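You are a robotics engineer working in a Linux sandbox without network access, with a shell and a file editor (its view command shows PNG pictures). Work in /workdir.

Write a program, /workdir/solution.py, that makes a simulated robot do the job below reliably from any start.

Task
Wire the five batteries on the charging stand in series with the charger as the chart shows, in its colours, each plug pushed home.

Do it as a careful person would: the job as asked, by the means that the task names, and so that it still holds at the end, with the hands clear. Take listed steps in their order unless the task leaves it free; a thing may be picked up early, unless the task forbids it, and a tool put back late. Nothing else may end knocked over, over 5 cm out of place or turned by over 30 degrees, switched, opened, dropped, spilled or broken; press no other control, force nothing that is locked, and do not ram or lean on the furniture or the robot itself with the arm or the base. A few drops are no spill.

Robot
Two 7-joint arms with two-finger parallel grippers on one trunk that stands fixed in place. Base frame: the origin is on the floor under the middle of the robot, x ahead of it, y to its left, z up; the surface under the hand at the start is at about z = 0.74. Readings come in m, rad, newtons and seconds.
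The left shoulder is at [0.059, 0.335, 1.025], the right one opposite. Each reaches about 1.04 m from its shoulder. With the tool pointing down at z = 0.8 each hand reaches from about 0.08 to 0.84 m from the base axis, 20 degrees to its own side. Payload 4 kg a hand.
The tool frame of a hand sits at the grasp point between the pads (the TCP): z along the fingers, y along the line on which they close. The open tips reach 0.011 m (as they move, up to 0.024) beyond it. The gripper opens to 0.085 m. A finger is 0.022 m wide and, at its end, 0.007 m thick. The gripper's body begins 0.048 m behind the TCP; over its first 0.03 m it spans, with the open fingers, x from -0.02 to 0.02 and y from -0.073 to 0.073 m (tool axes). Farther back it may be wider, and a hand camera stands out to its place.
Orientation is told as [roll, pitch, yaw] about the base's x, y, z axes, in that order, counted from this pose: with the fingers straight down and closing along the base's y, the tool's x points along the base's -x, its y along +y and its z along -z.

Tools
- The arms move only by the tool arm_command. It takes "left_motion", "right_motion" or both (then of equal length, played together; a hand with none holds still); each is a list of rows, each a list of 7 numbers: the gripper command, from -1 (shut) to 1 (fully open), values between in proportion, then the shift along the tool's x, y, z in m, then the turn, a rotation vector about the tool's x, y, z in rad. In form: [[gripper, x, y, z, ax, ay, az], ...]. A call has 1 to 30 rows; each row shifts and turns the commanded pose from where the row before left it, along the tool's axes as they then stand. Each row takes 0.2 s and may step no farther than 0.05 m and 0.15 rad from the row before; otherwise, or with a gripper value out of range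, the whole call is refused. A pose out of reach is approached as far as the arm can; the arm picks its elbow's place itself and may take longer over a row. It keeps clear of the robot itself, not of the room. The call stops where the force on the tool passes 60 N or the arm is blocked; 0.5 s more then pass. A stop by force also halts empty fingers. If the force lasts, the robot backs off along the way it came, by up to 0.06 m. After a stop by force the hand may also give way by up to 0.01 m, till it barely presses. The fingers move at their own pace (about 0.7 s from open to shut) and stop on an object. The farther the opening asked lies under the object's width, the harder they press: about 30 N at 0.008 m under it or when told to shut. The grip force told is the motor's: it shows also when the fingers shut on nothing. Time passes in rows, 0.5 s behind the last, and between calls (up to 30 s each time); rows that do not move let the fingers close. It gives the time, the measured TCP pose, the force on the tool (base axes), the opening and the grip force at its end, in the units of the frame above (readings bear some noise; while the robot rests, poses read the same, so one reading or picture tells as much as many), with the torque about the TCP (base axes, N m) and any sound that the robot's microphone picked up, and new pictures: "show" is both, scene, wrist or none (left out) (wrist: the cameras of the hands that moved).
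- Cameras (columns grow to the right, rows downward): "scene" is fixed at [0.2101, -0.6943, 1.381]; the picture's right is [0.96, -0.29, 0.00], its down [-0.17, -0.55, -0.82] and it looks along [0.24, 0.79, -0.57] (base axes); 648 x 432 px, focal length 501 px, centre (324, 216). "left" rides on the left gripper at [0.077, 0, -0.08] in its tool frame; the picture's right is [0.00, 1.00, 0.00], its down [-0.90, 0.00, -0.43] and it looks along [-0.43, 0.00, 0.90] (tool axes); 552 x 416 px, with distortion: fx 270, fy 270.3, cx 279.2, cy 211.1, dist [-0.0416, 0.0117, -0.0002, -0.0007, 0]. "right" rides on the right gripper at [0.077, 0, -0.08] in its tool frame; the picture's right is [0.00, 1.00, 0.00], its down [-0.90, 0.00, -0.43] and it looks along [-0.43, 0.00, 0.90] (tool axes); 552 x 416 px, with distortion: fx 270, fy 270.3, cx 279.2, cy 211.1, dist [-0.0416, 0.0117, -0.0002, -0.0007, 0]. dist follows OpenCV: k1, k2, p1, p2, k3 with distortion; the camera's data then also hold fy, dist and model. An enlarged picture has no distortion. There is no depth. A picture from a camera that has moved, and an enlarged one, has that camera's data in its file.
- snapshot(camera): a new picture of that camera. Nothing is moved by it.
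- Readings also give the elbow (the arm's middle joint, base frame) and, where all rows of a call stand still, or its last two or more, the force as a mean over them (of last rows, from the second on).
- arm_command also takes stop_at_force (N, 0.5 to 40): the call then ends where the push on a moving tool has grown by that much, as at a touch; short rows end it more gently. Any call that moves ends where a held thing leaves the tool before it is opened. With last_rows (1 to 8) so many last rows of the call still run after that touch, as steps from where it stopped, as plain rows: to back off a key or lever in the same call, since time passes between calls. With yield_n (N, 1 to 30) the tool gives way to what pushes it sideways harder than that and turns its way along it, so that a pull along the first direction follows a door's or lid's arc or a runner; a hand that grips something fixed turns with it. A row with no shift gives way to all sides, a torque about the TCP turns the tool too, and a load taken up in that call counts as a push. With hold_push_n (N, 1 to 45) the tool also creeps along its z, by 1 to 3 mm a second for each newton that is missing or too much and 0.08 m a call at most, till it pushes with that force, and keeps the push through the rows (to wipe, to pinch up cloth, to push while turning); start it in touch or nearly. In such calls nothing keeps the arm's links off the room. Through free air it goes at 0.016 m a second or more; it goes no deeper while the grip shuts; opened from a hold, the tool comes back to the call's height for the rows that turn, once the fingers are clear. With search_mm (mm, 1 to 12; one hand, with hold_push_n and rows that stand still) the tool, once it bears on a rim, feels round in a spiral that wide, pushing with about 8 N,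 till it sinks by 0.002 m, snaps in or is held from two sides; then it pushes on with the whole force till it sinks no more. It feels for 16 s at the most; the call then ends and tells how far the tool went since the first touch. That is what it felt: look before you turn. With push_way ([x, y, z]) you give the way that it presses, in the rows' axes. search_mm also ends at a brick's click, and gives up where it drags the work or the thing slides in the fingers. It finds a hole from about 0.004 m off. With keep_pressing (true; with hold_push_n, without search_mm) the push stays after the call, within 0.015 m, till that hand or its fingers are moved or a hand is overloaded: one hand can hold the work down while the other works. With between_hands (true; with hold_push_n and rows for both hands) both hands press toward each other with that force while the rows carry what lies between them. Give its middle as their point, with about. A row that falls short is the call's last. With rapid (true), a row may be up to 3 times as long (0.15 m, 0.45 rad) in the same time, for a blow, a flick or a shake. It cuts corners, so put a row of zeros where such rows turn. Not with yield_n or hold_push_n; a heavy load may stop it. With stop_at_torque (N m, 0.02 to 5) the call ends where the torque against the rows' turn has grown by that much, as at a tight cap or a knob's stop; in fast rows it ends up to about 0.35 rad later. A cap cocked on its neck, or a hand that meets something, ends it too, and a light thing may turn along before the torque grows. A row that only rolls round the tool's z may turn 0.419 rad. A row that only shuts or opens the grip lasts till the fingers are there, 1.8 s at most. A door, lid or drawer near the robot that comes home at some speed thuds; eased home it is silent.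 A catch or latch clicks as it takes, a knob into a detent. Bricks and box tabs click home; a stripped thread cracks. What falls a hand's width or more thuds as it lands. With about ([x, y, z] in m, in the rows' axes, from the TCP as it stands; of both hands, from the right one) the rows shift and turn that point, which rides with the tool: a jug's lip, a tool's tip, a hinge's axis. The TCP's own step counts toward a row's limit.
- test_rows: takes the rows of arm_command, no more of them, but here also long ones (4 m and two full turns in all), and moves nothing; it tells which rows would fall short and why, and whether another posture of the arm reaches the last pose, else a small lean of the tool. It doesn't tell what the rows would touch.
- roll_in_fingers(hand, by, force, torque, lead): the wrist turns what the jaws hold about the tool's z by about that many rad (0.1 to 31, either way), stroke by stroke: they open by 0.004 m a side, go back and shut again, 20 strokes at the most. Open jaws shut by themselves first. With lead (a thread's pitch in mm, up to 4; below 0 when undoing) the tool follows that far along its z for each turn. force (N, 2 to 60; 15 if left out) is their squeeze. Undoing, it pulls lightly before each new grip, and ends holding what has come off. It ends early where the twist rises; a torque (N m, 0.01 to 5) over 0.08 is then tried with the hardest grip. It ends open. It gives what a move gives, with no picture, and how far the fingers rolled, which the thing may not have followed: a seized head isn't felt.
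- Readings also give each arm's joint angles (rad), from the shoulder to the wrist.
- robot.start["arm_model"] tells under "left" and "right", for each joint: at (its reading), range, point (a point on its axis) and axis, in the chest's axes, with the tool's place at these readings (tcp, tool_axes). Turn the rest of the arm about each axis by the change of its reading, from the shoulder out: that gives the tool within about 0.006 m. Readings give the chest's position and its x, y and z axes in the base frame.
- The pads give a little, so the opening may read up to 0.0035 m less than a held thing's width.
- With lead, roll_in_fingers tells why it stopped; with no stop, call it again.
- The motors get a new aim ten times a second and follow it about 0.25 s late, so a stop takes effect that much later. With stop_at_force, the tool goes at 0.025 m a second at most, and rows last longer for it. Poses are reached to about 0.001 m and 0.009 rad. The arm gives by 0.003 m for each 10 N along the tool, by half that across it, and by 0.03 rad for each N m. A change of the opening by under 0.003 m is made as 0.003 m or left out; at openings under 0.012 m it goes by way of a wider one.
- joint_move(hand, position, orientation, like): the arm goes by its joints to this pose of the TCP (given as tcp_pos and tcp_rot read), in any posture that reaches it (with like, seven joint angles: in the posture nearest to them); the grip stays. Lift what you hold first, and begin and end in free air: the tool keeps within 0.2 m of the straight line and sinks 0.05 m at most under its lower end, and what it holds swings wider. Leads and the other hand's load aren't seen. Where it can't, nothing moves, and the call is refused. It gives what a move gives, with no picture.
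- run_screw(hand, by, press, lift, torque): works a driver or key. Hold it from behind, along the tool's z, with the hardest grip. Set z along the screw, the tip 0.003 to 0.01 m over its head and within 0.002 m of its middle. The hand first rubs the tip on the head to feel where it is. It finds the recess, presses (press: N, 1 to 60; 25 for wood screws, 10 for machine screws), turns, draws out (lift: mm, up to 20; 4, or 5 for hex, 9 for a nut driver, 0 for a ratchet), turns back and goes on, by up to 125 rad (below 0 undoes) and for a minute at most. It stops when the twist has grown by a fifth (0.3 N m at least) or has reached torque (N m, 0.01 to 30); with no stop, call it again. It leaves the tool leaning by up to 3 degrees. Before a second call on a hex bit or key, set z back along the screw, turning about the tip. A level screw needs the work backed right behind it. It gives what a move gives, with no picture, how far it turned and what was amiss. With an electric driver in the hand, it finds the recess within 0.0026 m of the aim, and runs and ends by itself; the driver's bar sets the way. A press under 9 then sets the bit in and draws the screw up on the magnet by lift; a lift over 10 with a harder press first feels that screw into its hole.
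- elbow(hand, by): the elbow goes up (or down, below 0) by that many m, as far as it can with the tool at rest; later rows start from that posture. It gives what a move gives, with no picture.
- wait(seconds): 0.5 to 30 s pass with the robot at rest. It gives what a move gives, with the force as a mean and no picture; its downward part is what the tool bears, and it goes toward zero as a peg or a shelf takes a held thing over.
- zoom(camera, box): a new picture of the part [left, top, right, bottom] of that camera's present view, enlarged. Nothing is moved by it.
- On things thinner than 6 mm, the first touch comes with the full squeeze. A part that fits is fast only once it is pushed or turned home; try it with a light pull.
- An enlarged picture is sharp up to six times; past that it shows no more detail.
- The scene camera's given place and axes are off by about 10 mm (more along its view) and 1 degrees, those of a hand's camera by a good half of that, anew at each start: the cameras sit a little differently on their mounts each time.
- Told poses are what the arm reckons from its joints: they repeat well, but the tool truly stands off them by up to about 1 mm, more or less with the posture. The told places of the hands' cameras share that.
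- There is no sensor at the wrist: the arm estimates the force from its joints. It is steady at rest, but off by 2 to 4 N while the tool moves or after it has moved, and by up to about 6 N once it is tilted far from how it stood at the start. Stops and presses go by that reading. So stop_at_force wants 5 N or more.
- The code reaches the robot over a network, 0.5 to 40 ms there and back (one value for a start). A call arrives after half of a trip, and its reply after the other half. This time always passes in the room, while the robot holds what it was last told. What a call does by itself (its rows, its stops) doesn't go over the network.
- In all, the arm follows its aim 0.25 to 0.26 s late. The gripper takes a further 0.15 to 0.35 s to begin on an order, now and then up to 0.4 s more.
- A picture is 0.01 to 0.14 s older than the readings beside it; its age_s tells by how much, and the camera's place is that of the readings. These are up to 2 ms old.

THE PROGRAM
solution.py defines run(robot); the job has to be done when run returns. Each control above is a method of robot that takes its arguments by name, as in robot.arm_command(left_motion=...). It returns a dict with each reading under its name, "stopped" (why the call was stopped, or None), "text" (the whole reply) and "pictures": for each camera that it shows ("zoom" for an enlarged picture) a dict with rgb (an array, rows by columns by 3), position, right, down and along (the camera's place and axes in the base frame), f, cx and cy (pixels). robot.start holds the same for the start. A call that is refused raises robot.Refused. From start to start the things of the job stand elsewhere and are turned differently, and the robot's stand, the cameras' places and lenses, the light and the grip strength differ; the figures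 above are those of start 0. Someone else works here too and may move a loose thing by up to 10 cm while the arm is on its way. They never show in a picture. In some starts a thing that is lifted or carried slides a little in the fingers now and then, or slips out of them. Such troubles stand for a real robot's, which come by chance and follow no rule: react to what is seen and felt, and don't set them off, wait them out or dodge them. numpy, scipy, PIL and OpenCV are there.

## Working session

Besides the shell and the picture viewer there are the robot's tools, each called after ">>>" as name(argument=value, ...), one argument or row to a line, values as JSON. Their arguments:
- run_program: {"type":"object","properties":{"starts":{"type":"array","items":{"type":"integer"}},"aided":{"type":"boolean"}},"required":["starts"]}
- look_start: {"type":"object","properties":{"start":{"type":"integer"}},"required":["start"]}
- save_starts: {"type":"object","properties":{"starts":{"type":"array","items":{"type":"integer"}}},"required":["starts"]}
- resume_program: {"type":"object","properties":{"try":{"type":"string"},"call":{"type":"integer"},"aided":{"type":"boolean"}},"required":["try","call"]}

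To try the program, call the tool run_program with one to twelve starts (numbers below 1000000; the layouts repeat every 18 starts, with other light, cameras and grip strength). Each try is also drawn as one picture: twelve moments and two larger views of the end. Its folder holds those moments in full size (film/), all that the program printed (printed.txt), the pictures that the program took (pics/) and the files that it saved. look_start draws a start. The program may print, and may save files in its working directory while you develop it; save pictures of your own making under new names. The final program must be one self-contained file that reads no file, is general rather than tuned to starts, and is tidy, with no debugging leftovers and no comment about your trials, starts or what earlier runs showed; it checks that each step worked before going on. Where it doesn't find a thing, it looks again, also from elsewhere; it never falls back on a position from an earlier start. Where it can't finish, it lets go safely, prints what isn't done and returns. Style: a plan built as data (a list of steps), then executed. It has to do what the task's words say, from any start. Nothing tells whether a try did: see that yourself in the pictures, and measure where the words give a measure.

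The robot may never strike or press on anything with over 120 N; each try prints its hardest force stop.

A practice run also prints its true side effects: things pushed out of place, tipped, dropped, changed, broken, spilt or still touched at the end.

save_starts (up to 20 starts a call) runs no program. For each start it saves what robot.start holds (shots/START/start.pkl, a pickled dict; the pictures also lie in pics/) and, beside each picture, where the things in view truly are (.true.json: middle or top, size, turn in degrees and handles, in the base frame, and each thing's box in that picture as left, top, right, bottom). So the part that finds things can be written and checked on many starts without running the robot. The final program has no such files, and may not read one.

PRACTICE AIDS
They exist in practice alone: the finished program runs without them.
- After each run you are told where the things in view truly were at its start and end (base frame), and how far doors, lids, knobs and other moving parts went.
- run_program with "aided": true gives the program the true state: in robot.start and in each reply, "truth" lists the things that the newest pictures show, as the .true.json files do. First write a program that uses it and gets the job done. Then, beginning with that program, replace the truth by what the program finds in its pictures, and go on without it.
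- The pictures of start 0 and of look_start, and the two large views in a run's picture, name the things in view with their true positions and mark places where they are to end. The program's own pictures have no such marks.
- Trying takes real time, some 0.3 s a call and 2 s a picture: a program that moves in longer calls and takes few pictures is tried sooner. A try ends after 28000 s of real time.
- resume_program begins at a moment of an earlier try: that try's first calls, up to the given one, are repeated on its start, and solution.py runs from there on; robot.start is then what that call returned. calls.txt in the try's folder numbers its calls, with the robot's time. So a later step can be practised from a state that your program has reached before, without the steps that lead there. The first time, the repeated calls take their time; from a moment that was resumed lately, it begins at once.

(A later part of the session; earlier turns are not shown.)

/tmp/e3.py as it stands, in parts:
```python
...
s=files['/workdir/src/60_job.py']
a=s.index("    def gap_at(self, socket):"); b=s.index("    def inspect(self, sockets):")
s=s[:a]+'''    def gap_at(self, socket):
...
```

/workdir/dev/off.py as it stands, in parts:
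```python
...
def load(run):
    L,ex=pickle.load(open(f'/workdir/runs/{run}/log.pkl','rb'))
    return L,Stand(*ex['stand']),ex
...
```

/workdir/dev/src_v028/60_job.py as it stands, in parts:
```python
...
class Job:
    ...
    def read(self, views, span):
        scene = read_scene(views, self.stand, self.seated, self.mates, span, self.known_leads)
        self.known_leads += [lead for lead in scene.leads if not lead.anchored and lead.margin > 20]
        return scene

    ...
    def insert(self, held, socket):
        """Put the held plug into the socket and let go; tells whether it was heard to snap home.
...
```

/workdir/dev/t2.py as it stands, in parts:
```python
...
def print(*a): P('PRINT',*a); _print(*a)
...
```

```bash
cd /workdir; cat src/50_grasp.py; cat dev/o39.py; cat dev/chk.sh
```

```text
# ---------------------------------------------------------------- grasps

GRASP_TILT = 0.30       # of the fingers against a plug's normal, so that the hand stays clear of the stand
GRASP_BACK = 0.017      # from the barrel's front to where it is held
GRASP_DEPTH = 0.0212    # from the TCP along the fingers to the plug's axis
CARRY_HEIGHT = 0.095    # of a plug over the table, clear of the loops
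COVER_COST = 4.0        # of lifting a plug from under another lead's loop
SNAG_COST = 8.0         # of catching a plugged-in cable with the fingers


@dataclass
class Grasp:
    """A way to take a plug. `draw` is the shift along the table before it is lifted; `direct` tells whether it
    can go into a socket without being laid down first."""
    hand: str
    tilt: float
    reverse: bool
    back: float
    width: float = 0.024
    shift: float = 0.0
    draw: np.ndarray = None
    direct: bool = False
    cost: float = 0.0

    def pose(self, stand, plug):
        axes = tool_axes(self.tilt, plug.yaw, self.reverse)
        at = plug.front - self.back * plug.way - GRASP_DEPTH * axes[:, 2] + self.shift * axes[:, 1]
        return at + UP * max(stand.table + 0.0007 - lowest_tip((at, axes)), 0.0), axes


def lowest_tip(pose):
    at, axes = pose
    return at[2] + TIP_REACH * axes[2, 2] - FINGER_HALF_WIDTH * abs(axes[2, 0])


def in_tool(pose, plug):
    """The plug in the frame of a tool at this pose."""
    return Plug(plug.colour, (plug.front - pose[0]) @ pose[1], plug.way @ pose[1], plug.score)


def in_room(pose, held):
    return Plug(held.colour, pose[0] + pose[1] @ held.front, pose[1] @ held.way, held.score)


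def hold_tilt(held):
    """The tool's tilt at which a held plug lies level."""
    return float(np.arctan2(held.way[2], abs(held.way[0])))


def pose_for(held, front, yaw, tilt=None):
    """The tool pose that puts a held plug's front at a point, level and with this heading."""
    axes = tool_axes(hold_tilt(held) if tilt is None else tilt, 0.0, held.way[0] > 0)
    way = axes @ held.way
    axes = turn([0.0, 0.0, yaw - np.arctan2(way[1], way[0])]) @ axes
    return front - axes @ held.front, axes


def collides(scene, pose, width):
    """Whether the fingers, the gripper's body or its camera would touch the table, the stand or a seated plug."""
    solids = finger_solids(width, 0.001) + [box_corners([-0.045, 0.0, 0.075], [-0.045, 0.0, 0.045], [-0.085]),
                                            CAMERA_AT + box_corners(*[[-0.022, 0.022]] * 3)]
    share = np.linspace(0.0, 0.5, 4)[:, None, None, None]
    points = np.vstack([(solid[:, None] * share + solid[None] * (1 - share)).reshape(-1, 3) for solid in solids])
    inward, left, height = scene.stand.local(pose[0] + points @ pose[1].T).T
    face, foot = (inward > -0.001) & (height < STAND_HEIGHT + 0.004), (inward > -0.016) & (height < 0.007)
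    hits = (height < -0.002) | (abs(left) < 0.338) & (face | foot)
    among_plugs = (inward > -0.036) & (height < SOCKET_HEIGHT + BARREL_RADIUS)
    for k in [plug.socket for plug in scene.plugs if plug.socket is not None]:
        hits |= among_plugs & (abs(left - SOCKET_Y[k]) < BARREL_RADIUS + 0.001)
    return bool(hits.any())


def crowding(stand, balls, pose, width):
    """How much is in the way of fingers that come down to this pose and shut."""
    x, y, z = ((balls[:, :3] - pose[0]) @ pose[1]).T
    radius, hardness = balls[:, 3] + 0.001, balls[:, 4]
    low = 0.25 + 0.75 * ramp(balls[:, 2] - stand.table, 0.03, 0.012)
    along = np.minimum(FINGER_HALF_WIDTH + radius - abs(x), TIP_REACH + radius - z)
    under = np.minimum(along, 0.0037 + radius - abs(abs(y) - width / 2 - 0.0037))
    pinched = np.minimum(along, np.minimum(width / 2 - abs(y), z - 0.008))
    trapped = np.minimum(along, width / 2 - abs(y))
    brushed = np.minimum(0.02 + radius - abs(x), np.minimum(0.008 - z, 0.03 - z - abs(y)))
    harm = hardness * low * np.maximum(ramp(under, 0, 0.003), ramp(pinched, 0, 0.002))
    return float((harm + 0.15 * ramp(trapped, 0, 0.003) + 0.03 * ramp(brushed, 0, 0.01)).sum()) / 4


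def snags(stand, cables, pose, width, shift=np.zeros(3)):
    """Whether fingers that come down to this pose and then make this shift would catch one of the raised cables."""
    raised = cables[cables[:, 2] > stand.table + 0.015]
    x, y, z = ((raised - pose[0] - np.linspace(0.0, 1.0, 11)[:, None, None] * shift) @ pose[1]).T
    return bool(((abs(x) < FINGER_HALF_WIDTH + 0.003) & (abs(y) < width / 2 + 0.007) & (z < TIP_REACH)).any())


def ways_out(scene, plug):
    """The shifts along the table that bring a plug out from under the loops, the shortest first."""
    lead = scene.lead_of(plug)
    yaws = plug.yaw + np.pi + np.array([0.0, 0.6, -0.6, 1.2, -1.2])
    shifts = np.vstack([length * heading(yaws) for length in (0.025, 0.04, 0.06, 0.08)])
    body = plug.front + np.linspace(PIN_LENGTH, -0.055, 9)[:, None] * plug.way
    clear = scene.room_map(lead)(body + shifts[:, None])[0].min(1) > 0.014
    slack = np.linalg.norm(plug.tail + shifts - lead.other(plug).tail, axis=1) < 0.8 * CABLE_LENGTH
    return shifts[clear & slack]


def carry_strain(stand, hand, start, end):
    """The greatest strain on the way from one pose to another, at the height at which plugs are carried."""
    swing = SIDE[hand] * (outward_yaw(hand, end[1]) - outward_yaw(hand, start[1]))
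    height = stand.table + CARRY_HEIGHT + GRASP_DEPTH
    shift = (end[0] - start[0])[:2]
    return max(strain(hand, (np.r_[start[0][:2] + share * shift, height], turn(UP * swing * share) @ start[1]))
               for share in (0.0, 0.25, 0.5, 0.75))


def rank_grasps(scene, plug, socket):
    """The ways to take a plug that is meant for this socket, the best first."""
    stand, lead, balls, covered = scene.stand, scene.lead_of(plug), scene.obstacles(plug), scene.covered_to(plug)
    balls = balls[np.linalg.norm(balls[:, :2] - plug.middle[:2], axis=1) < 0.09]
    loops = scene.loops(lead)
    cables = np.vstack([loops, lead.path_from(plug)[8:]])
    cover = 0.0 if covered is None else COVER_COST * (1 - 0.75 * ramp(covered, 0.06, 0.11))
    draws = ways_out(scene, plug) if covered is not None and covered < 0.02 else []
    leans = [(plug.pitch + lean, True) for lean in (GRASP_TILT, 0.2, 0.42)]
    leans += [(tilt, False) for tilt in (0.05, -0.15, -0.35)]
    gapes = [(0.024, 0), (0.019, 0), (0.021, 0.0015), (0.021, -0.0015), (0.026, 0.004), (0.026, -0.004)]
    grasps = []
    backs = (GRASP_BACK, 0.021, 0.013, 0.006, -0.004)
    for (tilt, fits), back, reverse in itertools.product(leans, backs, (False, True)):
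        options = [Grasp("", tilt, reverse, back, width, shift) for width, shift in gapes]
        for option in options:
            pose = option.pose(stand, plug)
            option.cost = (crowding(stand, balls, pose, option.width) + 0.1 * (option.width < 0.02)
                           + 25 * abs(option.shift) + SNAG_COST * snags(stand, cables, pose, option.width))
        grasp = min(options, key=lambda option: option.cost)
        at, axes = pose = grasp.pose(stand, plug)
        if not -0.6 < tilt < 0.62 or collides(scene, pose, grasp.width):
            continue
        grasp.draw = next((draw for draw in draws if not snags(stand, loops, pose, 0.02, draw)
                           and not collides(scene, (at + draw, axes), 0.02)), None)
        lifted, lifting = (at, cover) if grasp.draw is None else (at + grasp.draw, 0.2 + 5 * np.linalg.norm(grasp.draw))
        seated = pose_for(in_tool(pose, plug), stand.socket(socket), stand.yaw)
        for hand in HANDS:
            take = max(strain(hand, (place, axes)) for place in (at, lifted, lifted + 0.09 * UP))
            if take < 1:
                give = max(strain(hand, seated), carry_strain(stand, hand, (lifted, axes), seated))
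                direct = fits and back > 0.015 and give < 1
                cost = (grasp.cost + lifting + take + (give + abs(tilt - plug.pitch - GRASP_TILT) if direct else 3.0)
                        + 0.35 * reverse + 30 * abs(back - GRASP_BACK) - 0.3 * SIDE[hand] * SOCKET_Y[socket])
                grasps.append(replace(grasp, hand=hand, direct=direct, cost=cost))
    return sorted(grasps, key=lambda grasp: grasp.cost)


def trailing_cost(scene, plug, socket, side):
    """How awkwardly the lead's other plug, which trails on this side, will lie once this one is in the socket."""
    stand, lead = scene.stand, scene.lead_of(plug)
    aside = side * (stand.local(lead.other(plug).middle)[1] - SOCKET_Y[socket])
    reach = np.clip(0.04 + 0.65 * aside, 0.0, 0.165)
    body = np.array([stand.at(-0.04 - reach / 2, SOCKET_Y[socket] + side * (reach - back), 0) for back in (0, 0.03)])
    crossed = ramp(aside, 0.0, -0.04)
    return float(2 * ramp(scene.room_map(lead)(body)[0], 0.02, 0.0).mean() + 1.2 * ramp(reach, 0.11, 0.05)
                 + 1.5 * crossed)


def anchor_cost(stand, middles, ways, socket, anchor):
    """How much the cable that comes from the socket `anchor` would hang over a plug at these places, or curl.

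    It curls where it has to turn by much more than an even arc to that place would.
    """
    inward, left, _ = (stand.local(middles) - [0.0, SOCKET_Y[anchor], 0.0]).T
    overhung = ramp(abs(left), 0.065, 0.03) * ramp(inward, -0.21, -0.17)
    ahead, aside, _ = (ways @ stand.axes).T
    quarter = np.sign(SOCKET_Y[socket] - SOCKET_Y[anchor]) * np.pi / 2
    turning = wrap(np.arctan2(aside, ahead) - quarter) - quarter
    arc = 2 * np.arctan2(0.024 * aside - left, 0.024 * ahead - inward - BARREL_LENGTH - BOOT_LENGTH)
    return 2 * overhung + 4 * ramp(abs(turning - arc), 3.0, 4.7)


def spot_cost(stand, room, middles, ways, socket, anchor):
    """How awkward a plug is to take for this socket when it lies at these places."""
    loops, clutter = room(middles[:, None] + np.linspace(-0.03, 0.03, 7)[:, None] * ways[:, None]).min(-1)
    inward, left, _ = stand.local(middles).T
    return (COVER_COST * ramp(loops, 0.02, 0.0) + ramp(loops, 0.055, 0.02) + 1.5 * ramp(clutter, 0.025, 0.005)
            + 0.35 * np.arccos(np.clip(ways @ stand.inward, -1, 1)) + 2 * abs(left - SOCKET_Y[socket])
            + 5 * ramp(inward, -0.19, -0.28) + 5 * ramp(abs(left), 0.39, 0.46) + 3 * ramp(middles[:, 0], 0.38, 0.28)
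            + (0.0 if anchor is None else anchor_cost(stand, middles, ways, socket, anchor)))


def resting_place(scene, plug, held, hand, start, socket, shunned):
    """The tool pose that lays a held plug down in the clear, near its socket, away from the shunned places and
    pointing at the stand if it can."""
    stand, lead = scene.stand, scene.lead_of(plug)
    tilt = float(np.clip(hold_tilt(held), -0.35, 0.55))
    grid = box_corners(np.arange(-0.22, -0.07, 0.02), SOCKET_Y[socket] + np.arange(-0.3, 0.31, 0.02),
                       (0, 0.6, -0.6, 1.3, -1.3))
    middles = np.array([stand.at(inward, left, BARREL_RADIUS + 0.001) for inward, left, _ in grid])
    ways = heading(stand.yaw + grid[:, 2])
    costs = spot_cost(stand, scene.room_map(lead), middles, ways, socket, lead.other(plug).socket)
    costs += sum(1.5 * ramp(np.linalg.norm((middles - place)[:, :2], axis=1), 0.08, 0.02) for place in shunned)
    if lead.anchored:
        costs += 10 * ramp(np.linalg.norm(middles - 0.024 * ways - lead.other(plug).tail, axis=1), 0.19, 0.25)
    for k in np.argsort(costs):
        at, axes = pose_for(held, middles[k] + ways[k] * BARREL_LENGTH / 2, stand.yaw + grid[k, 2], tilt)
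        laid = in_room((at, axes), held)
        lowest = min(lowest_tip((at, axes)), min((laid.front + PIN_LENGTH * laid.way)[2], laid.tail[2]) - PIN_RADIUS)
        pose = at + UP * max(stand.table + 0.001 - lowest, 0.0), axes
        within_reach = strain(hand, pose) < 0.7 and carry_strain(stand, hand, start, pose) < 0.9
        if within_reach and not collides(scene, pose, 0.03):
            return pose
    return None


@dataclass
class Tug:
    """A way to draw a plug into the clear by its cable: the pose in which that is pinched, and the pull."""
    hand: str
    pose: tuple
    pull: np.ndarray
    cost: float
    width: float = 0.018


def trail(pinch, middle, length, pulls):
    """Where a plug's middle trails, seen from above, after each of these pulls on a limp cable."""
    middles = np.tile(middle, (len(pulls), 1))
    for share in np.linspace(0.0, 1.0, 13):
        arms = (middles - pinch - share * pulls) * [1, 1, 0]
        middles = middles - unit(arms) * np.maximum(np.linalg.norm(arms, axis=1, keepdims=True) - length, 0)
    return middles


def rank_tugs(scene, plug, socket):
    """The ways to draw a plug to a better place by its cable, the best first.

    A plug ends up somewhere between where a limp cable and where a stiff one would take it. If it lies against
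    the lead's other plug, that one mostly comes along.
    """
    stand, lead, covered, around = scene.stand, scene.lead_of(plug), scene.covered_to(plug), scene.obstacles(None)
    path, room, anchor = lead.path_from(plug), scene.room_map(lead), lead.other(plug).socket
    pulls = np.vstack([length * heading(np.arange(16) * np.pi / 8) for length in (0.04, 0.07, 0.10, 0.13, 0.17)])
    shares, loops, tugs = np.linspace(0.0, 1.0, 13)[:, None, None], scene.loops(lead), []
    paired = covered is None and gap_between(plug_line(plug), plug_line(lead.other(plug))) < 0.02
    for k in range(3, len(path) - 22 if lead.anchored else len(path) // 2, 2):
        pinch, behind, ahead = path[k], k * CABLE_STRIDE, (len(path) - k) * CABLE_STRIDE
        ends = pinch + pulls
        limp = trail(pinch, plug.middle, (np.linalg.norm(pinch - plug.middle) + behind + 0.024) / 2, pulls)
        costs = (3 * behind + 2 * np.linalg.norm(pulls, axis=1) + 10 * ramp(stand.local(ends)[:, 0], -0.30, -0.36)
                 + 3 * ramp(room(pinch + shares * pulls)[0], 0.02, 0.005).mean(0)
                 + COVER_COST * (covered is not None and behind < covered + 0.012) + 2.5 * paired)
        for stiffness in (0.2, 0.8):
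            middles = limp + stiffness * (plug.middle + pulls - limp)
            costs += (spot_cost(stand, room, middles, unit((middles - ends) * [1, 1, 0]), socket, anchor)
                      + COVER_COST * ramp(room(ends + shares * (middles - ends))[0].min(0), 0.012, 0.0)) / 2
        if lead.anchored:
            costs += 20 * ramp(np.linalg.norm(ends - lead.other(plug).tail, axis=1) / ahead, 0.8, 0.95)
        balls = around[np.linalg.norm(around[:, None, :3] - path[None, max(k - 5, 0):k + 6], axis=2).min(1) > 0.003]
        rest = path[abs(np.arange(len(path)) - k) > 8]
        spot = Plug(plug.colour, pinch - 0.006 * UP, unit(path[k - 2] - path[k + 2]))
        for hand, tilt, reverse in itertools.product(HANDS, (0.0, 0.3, -0.3), (False, True)):
            at, axes = pose = Grasp(hand, tilt, reverse, 0.0).pose(stand, spot)
            first = max(strain(hand, pose), strain(hand, (at + 0.09 * UP, axes)))
            if first > 0.9 or collides(scene, pose, Tug.width):
                continue
            first += (2 * crowding(stand, balls, pose, Tug.width) + SNAG_COST / 2 * snags(stand, rest, pose, Tug.width)
                      + abs(tilt) * (3 if pinch[2] < stand.table + 0.01 else 0.5) + 2 * abs(spot.way[2])
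                      + 0.1 * reverse)
            for j in np.argsort(costs)[:6]:
                last = strain(hand, (at + pulls[j], axes))
                if last < 0.9 and not collides(scene, (at + pulls[j], axes), Tug.width):
                    cost = costs[j] + first + last + SNAG_COST * snags(stand, loops, pose, Tug.width, pulls[j])
                    tugs.append(Tug(hand, pose, pulls[j], float(cost)))
    return sorted(tugs, key=lambda tug: tug.cost)


import glob,re,sys,numpy as np
rows=[]
for f in sorted(sum([glob.glob(f'/workdir/runs/{r}_start*/log.txt') for r in sys.argv[1:]],[])):
    cur=None
    for l in open(f):
        m=re.search(r'MOVE \S+ (\w+)\((\S+),(\S+),(\S+) y(\S+) p(\S+) s(\S+)\) -> (\d+) (\w+) cov (\S+) tilt (\S+) back (\S+) w (\S+) sh (\S+) rev (\d) dir 1',l)
        if m: cur=dict(run=f.split('/')[-2],m=m.groups(),search=0,n=0,first=None,again=None,t=l[:12],draw='DRAW' in l)
        elif cur and 'again [' in l: cur['again']=l.split('again')[1].strip()
        elif cur and 'SEARCH' in l: cur['search']=1
        elif cur and '  mv' in l:
            cur['n']+=1
            if cur['n']==2: cur['first']=float(re.search(r'err \[ *(\S+)',l)[1]); cur['gf']=re.search(r'gf (\S+)',l)[1]
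        elif cur and ('inserted' in l or 'did not snap' in l or 'not find' in l):
            cur['ok']='True' in l; rows.append(cur); cur=None
        elif cur and ('PRINT' in l and 'inject' not in l or 'TUG' in l): cur=None
print(len(rows),'first',np.percentile([r['first'] for r in rows],[1,10,50,90,99]),'n',np.percentile([r['n'] for r in rows],[10,50,90,99]))
for r in rows:
    if r['search'] or not r['ok'] or r['n']>14:
        m=r['m']; print(r['run'][4:],m[0],'z',m[3],'y',m[4],'p',m[5],'s',m[6],'->',m[7],m[8][0],'cov',m[9][:5],'t',m[10],'b',m[11],'sh',m[13],'rev',m[14],'D' if r['draw'] else ' ',r['again'],'first',r['first'],'gf',r['gf'],'n',r['n'],'S' if r['search'] else '','OK' if r['ok'] else 'NOSNAP')
#!/bin/bash
# usage chk.sh RUN  -> unusual lines
for d in /workdir/runs/$1_start*; do echo "== $(basename $d) tugs $(grep -c TUG $d/log.txt) search $(grep -c SEARCH $d/log.txt) $(tail -1 $d/log.txt)"; grep "ODD\|PRINT\|PRESSED\|LAID\|JOINTMOVE\|none\|snap False\| gap \|Trace\|pop\|thud" $d/log.txt | grep -v " gap .* 0.0$\|All twelve" | cut -c1-${2:-150}; done
```

```bash
cd /workdir; python3 dev/o39.py 026 027 028 | grep -n "NOSNAP\|first \["; for f in $(grep -l "did not snap" runs/02[0-8]_start*/log.txt); do echo == $f; grep -B42 "did not snap" $f | grep "MOVE\|mv\|snap\|SEARCH" | cut -c1-120 | awk 'NR<=7 || NR%6==0'; done 2>/dev/null | head -120
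```

```text
1:423 first [-16.4    -6.28   -4.5    -3.6    -3.022] n [ 5.    6.    8.   16.34]
9:start21006 bla z 0.746 y -124 p 0 s 0.80 -> 9 r cov None t 0.30 b 0.017 sh 0.0000 rev 0   [-1.2 -0.3  0. ] -0.01 0.66 first -2.4 gf 37.3 n 35  NOSNAP
17:start30091 blu z 0.749 y 109 p -3 s 0.92 -> 5 r cov None t 0.24 b 0.017 sh -0.0015 rev 0   [-3.2  2.7  0. ] -0.01 0.79 first -9.6 gf 33.7 n 18 S NOSNAP
19:start30091 blu z 0.748 y -31 p 0 s 0.65 -> 5 r cov 0.23 t 0.30 b 0.017 sh -0.0015 rev 0   [1.6 0.8 0. ] 0.01 0.75 first -4.8 gf 33.2 n 44  NOSNAP
31:start31136 blu z 0.748 y -71 p 0 s 0.78 -> 5 r cov None t 0.30 b 0.017 sh 0.0000 rev 0   [0.2 1.1 0. ] 0.01 0.87 first -17.1 gf 39.6 n 41 S NOSNAP
== runs/021_start6/log.txt
[ 107s c54 v21] SEARCH time: 106.8 / left_tcp_pos: [0.6051, -0.0787, 0.8139] / left_tcp_rot: [0.058, -0.407, -0.031] / l
[ 108s c55 v21]   mv l err [-3.8  0.1 -0.2] F [-11.7   1.4   2.5] op 0.0136 gf 27.4   
[ 108s c56 v21]   mv l err [-7.7 -1.  -1.8] F [-17.2   1.4   1.5] op 0.0136 gf 27.2   
[ 109s c57 v21]   mv l err [-9.  -2.2 -3.2] F [-16.7  -0.3  -0.4] op 0.0136 gf 27.9   
[ 110s c58 v21]   mv l err [-10.4  -2.5  -3.5] F [-20.   -0.5  -0.4] op 0.0136 gf 28.2   
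[ 111s c59 v21]   mv l err [-10.1  -2.6  -4.4] F [-18.   -1.9  -2.7] op 0.0136 gf 27.7   
[ 111s c60 v21]   mv l err [-10.7  -2.6  -3.4] F [-20.6   0.4  -0.4] op 0.0136 gf 27.6   
[ 115s c65 v21]   mv l err [-10.6  -3.3  -4. ] F [-17.7  -1.1  -1.8] op 0.0136 gf 28.1   
[ 119s c71 v21]   mv l err [-10.6  -3.5  -3.2] F [-18.9  -1.7  -1.3] op 0.0141 gf 27.8   
[ 124s c77 v21]   mv l err [-6.8 -2.4 -2.8] F [-14.5  -2.9  -0.3] op 0.0136 gf 27.6   
[ 128s c83 v21]   mv l err [-10.2  -3.4  -3.8] F [-19.8  -0.9  -0.8] op 0.0141 gf 27.7   
[ 132s c89 v21]   mv l err [-10.9  -2.4  -4.9] F [-18.9  -2.8  -1.9] op 0.0141 gf 27.9   
[ 208s c135 v29]   mv l err [ 0.2 -0.2 -0.1] F [ 0.5 -0.2  0.2] op 0.0141 gf 27.8   
[ 232s c144 v29]   mv l err [-9.6 -2.3 -1.8] F [-14.1   1.1   1.7] op 0.0141 gf 27.9   
[ 236s c150 v29]   mv l err [ 0.   0.  -0.1] F [ 0.2 -1.2 -1.6] op 0.0141 gf 28.0   
[ 290s c183 v37]   mv l err [-0.   0.  -0.1] F [2.4 0.  0.1] op 0.0141 gf 28.2   
[ 319s c192 v37]   mv l err [ 1.5 -0.2  2.9] F [-6.1 -1.4  0.7] op 0.0136 gf 27.9   
[ 376s c221 v41]   mv r err [ 0.   0.1 -0.1] F [-2.1  0.2  1.5] op 0.0141 gf 27.4   
[ 432s c254 v49]   mv r err [ 0.  -0.2 -0.1] F [0.5 0.2 0.6] op 0.0141 gf 28.3   
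[ 448s c265 v49] inserted snap True
[ 492s c284 v53]   mv l err [-3.6 -1.4  0.1] F [-5.1  1.7  1. ] op 0.0141 gf 27.5   
[ 517s c295 v53] PRINT The blue plug for plus of battery 2: the plug did not snap home. Looking again.
== runs/026_start21006/log.txt
[ 935s c444 v98]   mv l err [-0.2  0.2  0.2] F [-0.8  1.   1.7] op 0.0036 gf 36.7   
[ 964s c455 v101] MOVE 0.4s bla(0.345,-0.286,0.746 y-124 p0 s0.80) -> 9 right cov None tilt 0.30 back 0.017 w 0.024 sh 0
[ 976s c460 v102]   mv r err [-0.  -0.1 -0.2] F [ 0.8 -1.1 -0.9] op 0.0141 gf 37.0   
[ 989s c465 v102]   mv r err [-2.4  0.5 -0.4] F [-4.   0.5  1.2] op 0.0141 gf 37.3   
[ 990s c466 v102]   mv r err [-5.4 -0.  -0.9] F [-9.1 -0.1  1.7] op 0.0141 gf 36.9   
[ 991s c467 v102]   mv r err [-7.8 -0.2 -1.4] F [-13.8  -1.7   4.5] op 0.0141 gf 36.6   
[ 992s c468 v102]   mv r err [-11.2   0.4  -3.3] F [-18.7  -1.1   2.2] op 0.0141 gf 36.7   
[ 995s c473 v102]   mv r err [-15.1   1.4  -4.2] F [-25.5  -1.9   0.7] op 0.0141 gf 36.8   
[1000s c479 v102]   mv r err [-14.6   2.1  -4.5] F [-23.1   0.9   0. ] op 0.0141 gf 37.2   
[1004s c485 v102]   mv r err [-15.3   2.7  -4. ] F [-24.4   0.    1.1] op 0.0137 gf 36.8   
[1009s c491 v102]   mv r err [-14.7   2.2  -4.3] F [-24.1  -0.5   0.7] op 0.0141 gf 36.8   
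[1013s c497 v102]   mv r err [-14.9   1.6  -4.4] F [-23.7  -1.5   0.7] op 0.0141 gf 36.9   
== runs/027_start30091/log.txt
[ 161s c93 v29]   mv l err [-0.1 -0.3  0.1] F [1.  0.2 1.1] op 0.0032 gf 33.4   
[ 198s c107 v32]   mv l err [ 0.3 -0.  -0.1] F [ 0.7 -0.3  0.7] op 0.0035 gf 34.1   
[ 215s c117 v35] MOVE 3.5s blu(0.491,-0.066,0.748 y14 p0 s0.87) -> 7 left cov None tilt 0.20 back 0.021 w 0.021 sh -0.00
[ 231s c122 v36]   mv l err [-0.4  0.3 -0.1] F [-0.6 -0.6  1.9] op 0.014 gf 33.9   
[ 242s c127 v36]   mv l err [-4.8  0.3 -0.9] F [ 1.4 -0.9  0.8] op 0.014 gf 34.2 stopped in row 7 (left hand): the force
[ 243s c128 v36]   mv l err [-3.9 -0.1 -0.3] F [-3.7  0.9  1.7] op 0.014 gf 33.8   
[ 244s c129 v36]   mv l err [-7.7 -1.  -1.1] F [-9.9  2.5  2. ] op 0.014 gf 33.5   
[ 250s c135 v36] inserted snap True
[ 338s c169 v43] SEARCH time: 338.2 / left_tcp_pos: [0.4407, 0.5388, 1.0599] / left_tcp_rot: [0.0, 0.005, 1.197] / left_
[ 343s c175 v43]   mv r err [-14.3   5.4  -4. ] F [-20.8   0.9  -0.6] op 0.014 gf 33.6   
[ 347s c181 v43]   mv r err [-15.    6.9  -4.3] F [-22.6   3.1  -1.6] op 0.014 gf 33.8   
== runs/028_start31136/log.txt
[ 317s c159 v41]   mv r err [0. 0. 0.] F [-0.9 -1.1 -1.3] op 0.014 gf 40.5 stopped in row 3 (right hand): it sank and be
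[ 317s c159 v41] SEARCH time: 316.8 / left_tcp_pos: [0.4405, 0.5388, 1.0591] / left_tcp_rot: [0.003, 0.0, 1.201] / left_
[ 318s c160 v41]   mv r err [-3.9  0.9  0.3] F [-5.8 -0.5  0.4] op 0.014 gf 39.8   
[ 318s c161 v41]   mv r err [-7.8  1.7 -0.1] F [-11.5  -1.9   2.2] op 0.014 gf 39.6   
[ 319s c162 v41]   mv r err [-10.9   3.1  -1.2] F [-16.5  -2.4   1.6] op 0.014 gf 39.2   
[ 320s c163 v41]   mv r err [-13.4   4.6  -2.2] F [-19.8  -2.3   1.3] op 0.014 gf 40.0   
[ 320s c164 v41]   mv r err [-14.7   5.9  -3.2] F [-19.7   0.1  -0.3] op 0.014 gf 39.4   
[ 324s c169 v41]   mv r err [-15.8   5.3  -6.1] F [-21.8   1.2  -1.3] op 0.014 gf 39.1   
[ 329s c175 v41]   mv r err [-16.3   4.8  -5.5] F [-21.6   0.9  -0.7] op 0.014 gf 40.0   
[ 333s c181 v41]   mv r err [-17.    5.9  -6.7] F [-21.4   3.3  -3.5] op 0.014 gf 39.5   
[ 337s c187 v41]   mv r err [-16.5   4.8  -4.8] F [-23.5   0.6  -0.8] op 0.014 gf 39.4   
[ 342s c193 v41]   mv r err [-17.2   5.2  -4.8] F [-24.4  -0.7  -0.6] op 0.014 gf 40.0   
```

```bash
cd /workdir; grep -n -B48 "did not snap" runs/028_start31136/log.txt | cut -c1-260 | head -14; echo; grep -A30 "did not snap" runs/028_start31136/log.txt | cut -c1-170 | grep -v "  mv" | head -20; sed -n 1,60p dev/log.py
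```

```text
39-[ 260s c136 v37]   mv r err [ 0.  -0.3 -0.2] F [ 1.9  1.3 -0.2] op 0.0036 gf 40.3   
40-[ 284s c146 v40] scene7 5.9s red(0.593,0.192,0.748 y15 p0 s0.89)-red(0.582,0.232,0.749 y16 p-2 s0.89) m107 | @7-blu(0.515,-0.043,0.748 y-71 p0 s0.78) m57 | blu(0.543,-0.220,0.746 y-3 p0 s0.92)-blu(0.541,-0.262,0.746 y-2 p0 s0.90) m59 | blu(0.522,0.315,0.747
41-[ 284s c146 v40] MOVE 0.3s blu(0.515,-0.043,0.748 y-71 p0 s0.78) -> 5 right cov None tilt 0.30 back 0.017 w 0.024 sh 0.0000 rev 0 dir 1 cost 0.06 
42-[ 293s c148 v41] again [0.2 1.1 0. ] 0.01 0.87
43-[ 298s c151 v41]   mv r err [ 0.1 -0.1 -0.1] F [ 2.4  0.5 -0.7] op 0.014 gf 39.6   
44-[ 312s c158 v41]   mv r err [-17.1   0.1  -0. ] F [ 0.9 -0.6 -0.9] op 0.014 gf 39.6 stopped in row 5 (right hand): the force on the tool changed by as muc  
45-[ 317s c159 v41]   mv r err [0. 0. 0.] F [-0.9 -1.1 -1.3] op 0.014 gf 40.5 stopped in row 3 (right hand): it sank and bears again, or is held fro  
46-[ 317s c159 v41] SEARCH time: 316.8 / left_tcp_pos: [0.4405, 0.5388, 1.0591] / left_tcp_rot: [0.003, 0.0, 1.201] / left_ft_force: [-0.8, -0.1, 2.1] / left_mean force: [-0.61, -0.2, 1.67] / left_wrist_torque: [0.13, -0.1, 0.07] / left_opening: 0.0852 / left_
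47-[ 318s c160 v41]   mv r err [-3.9  0.9  0.3] F [-5.8 -0.5  0.4] op 0.014 gf 39.8   
48-[ 318s c161 v41]   mv r err [-7.8  1.7 -0.1] F [-11.5  -1.9   2.2] op 0.014 gf 39.6   
49-[ 319s c162 v41]   mv r err [-10.9   3.1  -1.2] F [-16.5  -2.4   1.6] op 0.014 gf 39.2   
50-[ 320s c163 v41]   mv r err [-13.4   4.6  -2.2] F [-19.8  -2.3   1.3] op 0.014 gf 40.0   
51-[ 320s c164 v41]   mv r err [-14.7   5.9  -3.2] F [-19.7   0.1  -0.3] op 0.014 gf 39.4   
52-[ 321s c165 v41]   mv r err [-15.8   6.2  -3.8] F [-21.3   0.4  -0.1] op 0.014 gf 39.5   

[ 369s c206 v41] PRINT The blue plug for minus of battery 3: the plug did not snap home. Looking again.
[ 374s c212 v44] scene8 7.0s red(0.592,0.192,0.748 y15 p-1 s0.90)-red(0.582,0.233,0.748 y16 p-1 s0.90) m108 | @7-blu(0.566,0.149,0.752 y55 p8 s0.83) m54 | blu(0.543,-0.22
[ 374s c212 v44] TUG 2.1s blu(0.566,0.149,0.752 y55 p8 s0.83) -> 5 left cov 0.05 pinch [0.5506 0.1121 0.8135] pull [-0.04  0.    0.  ] yaw 4.24 cost 3.48
[ 409s c221 v44]   ODD l err [ 0.2  0.2 -0.2] F [-1.2 -1.5  0.7] op 0.0228 gf 0.1  heard: thud 
[ 420s c228 v47] scene9 8.1s red(0.582,0.233,0.747 y15 p0 s0.91)-red(0.593,0.192,0.747 y14 p0 s0.90) m107 | @7-blu(0.540,0.136,0.753 y57 p14 s0.74) m56 | blu(0.540,-0.262
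[ 420s c228 v47] TUG 2.5s blu(0.540,0.136,0.753 y57 p14 s0.74) -> 5 right cov 0.035 pinch [0.5016 0.1044 0.7961] pull [-0.037  -0.0153  0.    ] yaw 2.09 cost 2.26
[ 462s c243 v50] scene10 7.7s red(0.582,0.232,0.749 y15 p-2 s0.90)-red(0.592,0.192,0.748 y15 p-2 s0.88) m107 | @7-blu(0.502,0.114,0.747 y55 p0 s0.69) m53 | blu(0.543,-0.2
[ 462s c243 v50] MOVE 2.9s blu(0.502,0.114,0.747 y55 p0 s0.69) -> 5 left cov 0.015 tilt -0.35 back -0.004 w 0.021 sh 0.0015 rev 0 dir 0 cost 4.08 DRAW [-0.0233 -0.0091]
[ 480s c246 v51] again [-0.7  0.4  0. ] -0.03 0.84
[ 508s c259 v51] LAID
[ 514s c265 v54] scene11 8.6s red(0.582,0.233,0.746 y15 p0 s0.91)-red(0.593,0.193,0.747 y14 p0 s0.90) m107 | @7-blu(0.485,0.099,0.746 y66 p0 s0.64) m50 | blu(0.540,-0.262
[ 514s c265 v54] TUG 2.7s blu(0.485,0.099,0.746 y66 p0 s0.64) -> 5 left cov 0.0 pinch [0.4669 0.0676 0.7907] pull [-0.0497 -0.1201  0.    ] yaw 4.38 cost 3.05
[ 563s c281 v57] scene12 9.4s red(0.593,0.193,0.747 y15 p0 s0.89)-red(0.582,0.233,0.747 y15 p0 s0.89) m107 | @7-blu(0.454,0.015,0.746 y122 p0 s0.79) m55 | blu(0.540,-0.26
[ 563s c281 v57] TUG 3.6s blu(0.454,0.015,0.746 y122 p0 s0.79) -> 5 right cov None pinch [ 0.4597 -0.0161  0.7962] pull [-0.0153  0.037   0.    ] yaw 0.81 cost 2.48
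[ 604s c296 v60] scene13 8.7s red(0.593,0.192,0.749 y15 p-2 s0.91)-red(0.583,0.233,0.747 y16 p-3 s0.90) m108 | @7-blu(0.449,0.052,0.749 y103 p0 s0.73) m52 | blu(0.543,-0.
[ 604s c296 v60] MOVE 3.4s blu(0.449,0.052,0.749 y103 p0 s0.73) -> 5 right cov None tilt -0.35 back -0.004 w 0.024 sh 0.0000 rev 0 dir 0 cost 3.70 
[ 625s c299 v61] again [ 1.1 -1.   0. ] -0.03 0.81
[ 630s c303 v61]   ODD r err [0.9 1.7 3.4] F [2.4 1.1 9.3] op 0.0 gf 32.2   [1.192, 1.075, 0.559, 1.168, -0.209, 1.204, -2.114]
[ 634s c305 v61]   ODD r err [-1.1 -2.7 -7.6] F [1.6 1.8 0.1] op 0.0228 gf 0.0   [1.197, 1.037, 0.564, 1.1, -0.201, 1.311, -2.119]
[ 640s c306 v61] PRINT The blue plug for minus of battery 3: the plug did not come up freely with the fingers. Looking again.
# ---- dev logging
import pickle, time
np.set_printoptions(precision=4,suppress=True,linewidth=170)
LOG=[]; TAG=['']
_view=Rig.view
def view(self,hand,box=None):
    pic=self.robot.zoom(camera=hand,box=box)["pictures"]["zoom"] if box else self.robot.snapshot(camera=hand)["pictures"][hand]
    v=View(pic,hand,self.mount_error[hand],self.pose(hand),self.opening(hand))
    v.n=len(LOG)
    LOG.append(dict(tag=TAG[0],args=(pic,hand,self.mount_error[hand].copy(),self.pose(hand),self.opening(hand)),box=box,time=self.reading['time']))
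    return v
Rig.view=view
```

```bash
cd /workdir; cat > dev/o40.py <<'EOF'
import glob,re,sys,pickle,numpy as np
sys.path.insert(0,'dev')
from scipy.spatial.transform import Rotation
np.set_printoptions(precision=1,suppress=True,linewidth=170)
SY=np.array([0.2805] + [0.088 * (2 - k) + s for k in range(5) for s in (0.018, -0.018)] + [-0.2805])
for d in sorted(sum([glob.glob(f'/workdir/runs/{r}_start*') for r in sys.argv[1:]],[])):
    L=open(d+'/log.txt').read().split('\n')
    idx=[i for i,l in enumerate(L) if 'SEARCH' in l]
    if not idx: continue
    LOG,EX=pickle.load(open(d+'/log.pkl','rb'))
    J={j[0]:j for j in EX['joints']}
    mid,yaw,_=EX['stand']
    for i in idx:
        c=int(re.search(r' c(\d+)',L[i])[1])
        mv=[l for l in L[:i] if 'MOVE' in l][-1]
        m=re.search(r'MOVE \S+ (\w+)\((\S+),(\S+),(\S+) y(\S+) p(\S+) s(\S+)\) -> (\d+) (\w+) cov (\S+) tilt (\S+) back (\S+) w (\S+) sh (\S+) rev (\d)',mv).groups()
        j=i+1
        while '  mv' in L[j]: j+=1
        ce=int(re.search(r' c(\d+)',L[j-1])[1])
        pre,hit,aft,end=J[c-2][4],J[c-1][4],J[c][4],J[ce][4]
        rot=lambda a,b: Rotation.from_matrix(b[1]@a[1].T).as_rotvec()*1e3
        ok=[l for l in L[j:j+12] if 'inserted' in l or 'PRINT' in l][:1]
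        print(d.split('/')[-1][2:].replace('_start',':'),m[0],m[3],'p',m[5],'->',m[7],m[8][0],'rev',m[14],'hit',(hit[0]-pre[0])*1e3,'srch',(aft[0]-pre[0])*1e3,'end',(end[0]-pre[0])*1e3,rot(pre,end).round(),'n',j-i-1,'OK' if ok and 'True' in ok[0] else 'NO')
EOF
python3 dev/o40.py 021 026 027 028
```

```text
1:10 blu 0.747 p 0 -> 7 r rev 0 hit [6.2 0.2 1.2] srch [18.7 -0.2  3.5] end [23.4 -0.2  3.2] [-18.  30.   2.] n 4 OK
1:10 blu 0.746 p -3 -> 10 r rev 0 hit [ 7.  -0.8 -1.3] srch [16.7 -1.3  2.8] end [21.7 -1.3  3. ] [  4. 105.  11.] n 4 OK
1:10 red 0.747 p 0 -> 0 l rev 0 hit [ 5.7 -0.9 -1.8] srch [11.3 -0.1  3.3] end [18.8 -0.5  2.3] [-16.  18. -10.] n 5 OK
1:11 red 0.746 p 0 -> 1 l rev 1 hit [ 6.4 -0.6  0. ] srch [18.2 -0.6  1.3] end [23.5 -0.7  0.1] [ 5. 18. -9.] n 4 OK
1:14 blu 0.748 p -3 -> 5 l rev 0 hit [ 2.1 -0.2  0.3] srch [12.5  0.   1.9] end [19.3 -0.1  0.9] [13. 23. 20.] n 10 OK
1:14 blu 0.747 p -5 -> 2 l rev 0 hit [ 0.9 -1.   0.4] srch [15.9 -0.5 -0.7] end [20.8 -0.5 -0.7] [25. 92.  2.] n 4 OK
1:14 red 0.747 p 0 -> 1 l rev 1 hit [6.7 0.1 0.6] srch [18.6  0.1  3.2] end [24.1 -0.5  2.6] [ 9. 47. 18.] n 10 OK
1:16 blu 0.747 p -13 -> 2 l rev 0 hit [10.8 -0.5 -0.5] srch [13.2  0.8  0.1] end [18.7  0.5  0.4] [-40.  33. -10.] n 5 NO
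1:4 blu 0.748 p 0 -> 4 l rev 0 hit [ 4.2  0.4 -0.1] srch [17.1 -0.2  1.5] end [21.9  0.   1.3] [10. 77. -1.] n 4 OK
1:5 blu 0.747 p 0 -> 3 l rev 0 hit [ 4.5 -0.9 -0.3] srch [17.3 -0.3 -0.8] end [22.  -0.2 -1.2] [ 3. 30.  2.] n 4 OK
1:6 blu 0.747 p 0 -> 6 l rev 0 hit [10.1 -1.1 -2.2] srch [11.5 -1.4 -2.8] end [21.9 -0.7  3.1] [ 53.  76. -42.] n 39 NO
1:6 blu 0.749 p -14 -> 6 l rev 0 hit [ 3.9 -0.5  2. ] srch [15.   0.6  2.2] end [23.   0.2  1.4] [-31.  69.  -4.] n 9 OK
1:6 blu 0.747 p 0 -> 5 l rev 0 hit [ 3.3 -0.2 -0.6] srch [ 7.9  5.  -3.7] end [26.7  5.   3.3] [-34. -10.  -2.] n 5 NO
1:6 blu 0.746 p 0 -> 3 l rev 0 hit [ 3.4 -0.4  0.2] srch [ 9.3  2.4 -1.3] end [25.1  2.6  2.9] [-22.   5.  -2.] n 6 NO
1:6 red 0.747 p 0 -> 1 l rev 1 hit [ 0.5  0.  -0.2] srch [12.3 -0.7  1.3] end [18.6 -0.7  0.7] [11. 22. -5.] n 4 OK
1:8 blu 0.747 p 0 -> 7 r rev 0 hit [ 5.  -0.2  0.2] srch [13.8 -0.1  4.9] end [22.8 -0.3  1.9] [  0. -23.  19.] n 23 NO
1:8 blu 0.747 p 0 -> 8 r rev 0 hit [6.5 0.2 0.7] srch [17.8  0.4  1.4] end [22.7  0.3  1.6] [-11.  16.  -9.] n 4 OK
1:8 red 0.747 p 0 -> 0 l rev 0 hit [ 5.7 -0.1  0.3] srch [18.5  0.1  2.9] end [23.5 -0.1  2.9] [ 3. 28. -6.] n 4 OK
6:17152 bla 0.747 p 0 -> 11 r rev 0 hit [ 8.1 -1.  -1. ] srch [11.5 -1.6  0. ] end [16.6 -0.8  0.2] [-32.  47.   7.] n 6 OK
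6:18161 blu 0.747 p 0 -> 10 r rev 0 hit [ 2.9 -0.5  0.2] srch [14.5 -0.2  1.2] end [19.8 -0.2  0.7] [-8. 30. -1.] n 4 OK
6:20002 blu 0.749 p 0 -> 2 l rev 0 hit [4.5 0.5 0.9] srch [16.4  0.2  2.2] end [21.4  0.2  2.5] [ 9. 33. -4.] n 4 OK
6:20002 blu 0.748 p 0 -> 8 r rev 0 hit [3.9 0.  0.4] srch [15.7  0.1  1.9] end [20.7 -0.2  1.9] [-7. 31.  1.] n 4 OK
6:20002 red 0.747 p 0 -> 1 l rev 0 hit [ 4.7 -0.7  0. ] srch [17.9  0.   2.6] end [22.4  0.4  2.2] [  4.  89. -12.] n 4 OK
6:20016 bla 0.746 p -4 -> 11 r rev 0 hit [ 5.7 -0.7 -2.1] srch [14.3 -1.1  1.7] end [19.5 -1.1  1.9] [ 3. 72. 11.] n 4 OK
6:21006 blu 0.748 p 0 -> 10 r rev 0 hit [5.1 0.4 0.1] srch [16.7  0.6  1.4] end [21.6  0.5  0.7] [ 2. 16.  8.] n 4 OK
6:22016 blu 0.749 p 0 -> 4 l rev 0 hit [ 9.5 -0.5 -0.5] srch [16.3 -0.4  2.3] end [22.4 -0.3  3. ] [ 7. 35.  4.] n 5 OK
7:30006 blu 0.748 p 0 -> 6 l rev 0 hit [ 4.  -0.5 -0.3] srch [17.2 -0.6  1.5] end [22.4 -0.3  1.6] [ 9. 68. -5.] n 4 OK
7:30006 blu 0.747 p 0 -> 2 l rev 0 hit [3.4 0.1 0.6] srch [13.4  0.6  1.5] end [21.   0.4  1. ] [ 2. 61. 13.] n 8 OK
7:30024 blu 0.748 p 0 -> 6 l rev 0 hit [5.3 0.5 0. ] srch [16.5  0.   1.1] end [21.8  0.8  1.7] [-1. 30. -0.] n 5 OK
7:30072 blu 0.749 p 0 -> 5 l rev 0 hit [ 9.3  0.5 -1.3] srch [15.8 -0.1  0.9] end [21.2  0.7  1.1] [18. 34.  5.] n 5 OK
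7:30072 blu 0.747 p 0 -> 8 l rev 0 hit [ 5.1 -0.2 -0.9] srch [17.6  0.2  0.1] end [23.   0.8 -0.4] [20. 59.  2.] n 6 OK
7:30091 blu 0.749 p -3 -> 5 r rev 0 hit [10.6  1.3 -0.2] srch [17.8  1.2  3.3] end [25.2 -0.3  3. ] [ 7. 23. 37.] n 15 NO
7:30091 blu 0.749 p 0 -> 10 r rev 0 hit [ 4.3 -0.5 -0.9] srch [17.4  0.   1.6] end [22.2 -0.3  2. ] [-5. 19.  8.] n 4 OK
7:30155 blu 0.747 p 0 -> 2 l rev 0 hit [ 5.9  0.  -0.4] srch [17.5 -0.5  1.6] end [23.  -0.5  0.9] [12. 43. 20.] n 9 OK
7:30155 blu 0.748 p 0 -> 10 r rev 0 hit [ 3.9 -0.1  0.5] srch [15.5  0.   1.8] end [20.9 -0.3  1.7] [ 3. 27.  3.] n 4 OK
7:30194 blu 0.748 p 0 -> 10 r rev 0 hit [2.6 0.  1. ] srch [14.  -0.8  2.5] end [19.6 -0.8  2.3] [-13.  17.  -3.] n 4 OK
8:30091 blu 0.748 p 0 -> 10 r rev 0 hit [6.4 0.3 0. ] srch [17.8  0.6  1.2] end [22.8  0.5  1. ] [-6. 23.  2.] n 4 OK
8:31014 blu 0.748 p 0 -> 2 l rev 0 hit [ 5.  -0.3  0.2] srch [16.   0.   1.2] end [22.2 -0.9  1.1] [11. 47. 12.] n 9 OK
8:31052 blu 0.753 p -19 -> 10 r rev 0 hit [10.7 -0.1 -1.1] srch [17.3 -0.6  1.5] end [22.8 -0.8  2. ] [ 5. 12.  7.] n 5 OK
8:31052 red 0.749 p 0 -> 1 r rev 0 hit [ 8.7  1.8 -0.4] srch [15.7  1.7  3.1] end [20.9  0.8  3.3] [-7. 33. 17.] n 5 OK
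8:31074 blu 0.747 p 0 -> 10 r rev 0 hit [6.1 0.2 0. ] srch [15.6  0.7  1.3] end [22.2  0.   0.6] [-7.  7. 25.] n 10 OK
8:31096 blu 0.747 p 0 -> 10 r rev 0 hit [5.6 0.4 1.1] srch [15.5 -0.1  2.1] end [22.3  0.2  0.7] [-1. 16.  9.] n 10 OK
8:31115 bla 0.748 p 4 -> 11 r rev 0 hit [ 3.3 -0.1  0.4] srch [9.7 0.  3.1] end [21.2 -0.5  0.1] [-7. 15. 25.] n 11 OK
8:31115 red 0.747 p 0 -> 1 l rev 1 hit [10.5  0.3  1.3] srch [16.9 -0.7  2.1] end [21.3 -0.5  1.9] [24. 36. -5.] n 3 OK
8:31136 blu 0.748 p 0 -> 5 r rev 0 hit [3.4 0.  0.5] srch [15.8 -0.2  2.6] end [21.5  0.   2.9] [-20. 134. -23.] n 38 NO
8:31136 blu 0.748 p 0 -> 5 r rev 0 hit [ 9.1 -0.4 -0.7] srch [11.7 -2.4  1.1] end [16.6 -2.2  0.9] [30. 30. 20.] n 4 OK
```

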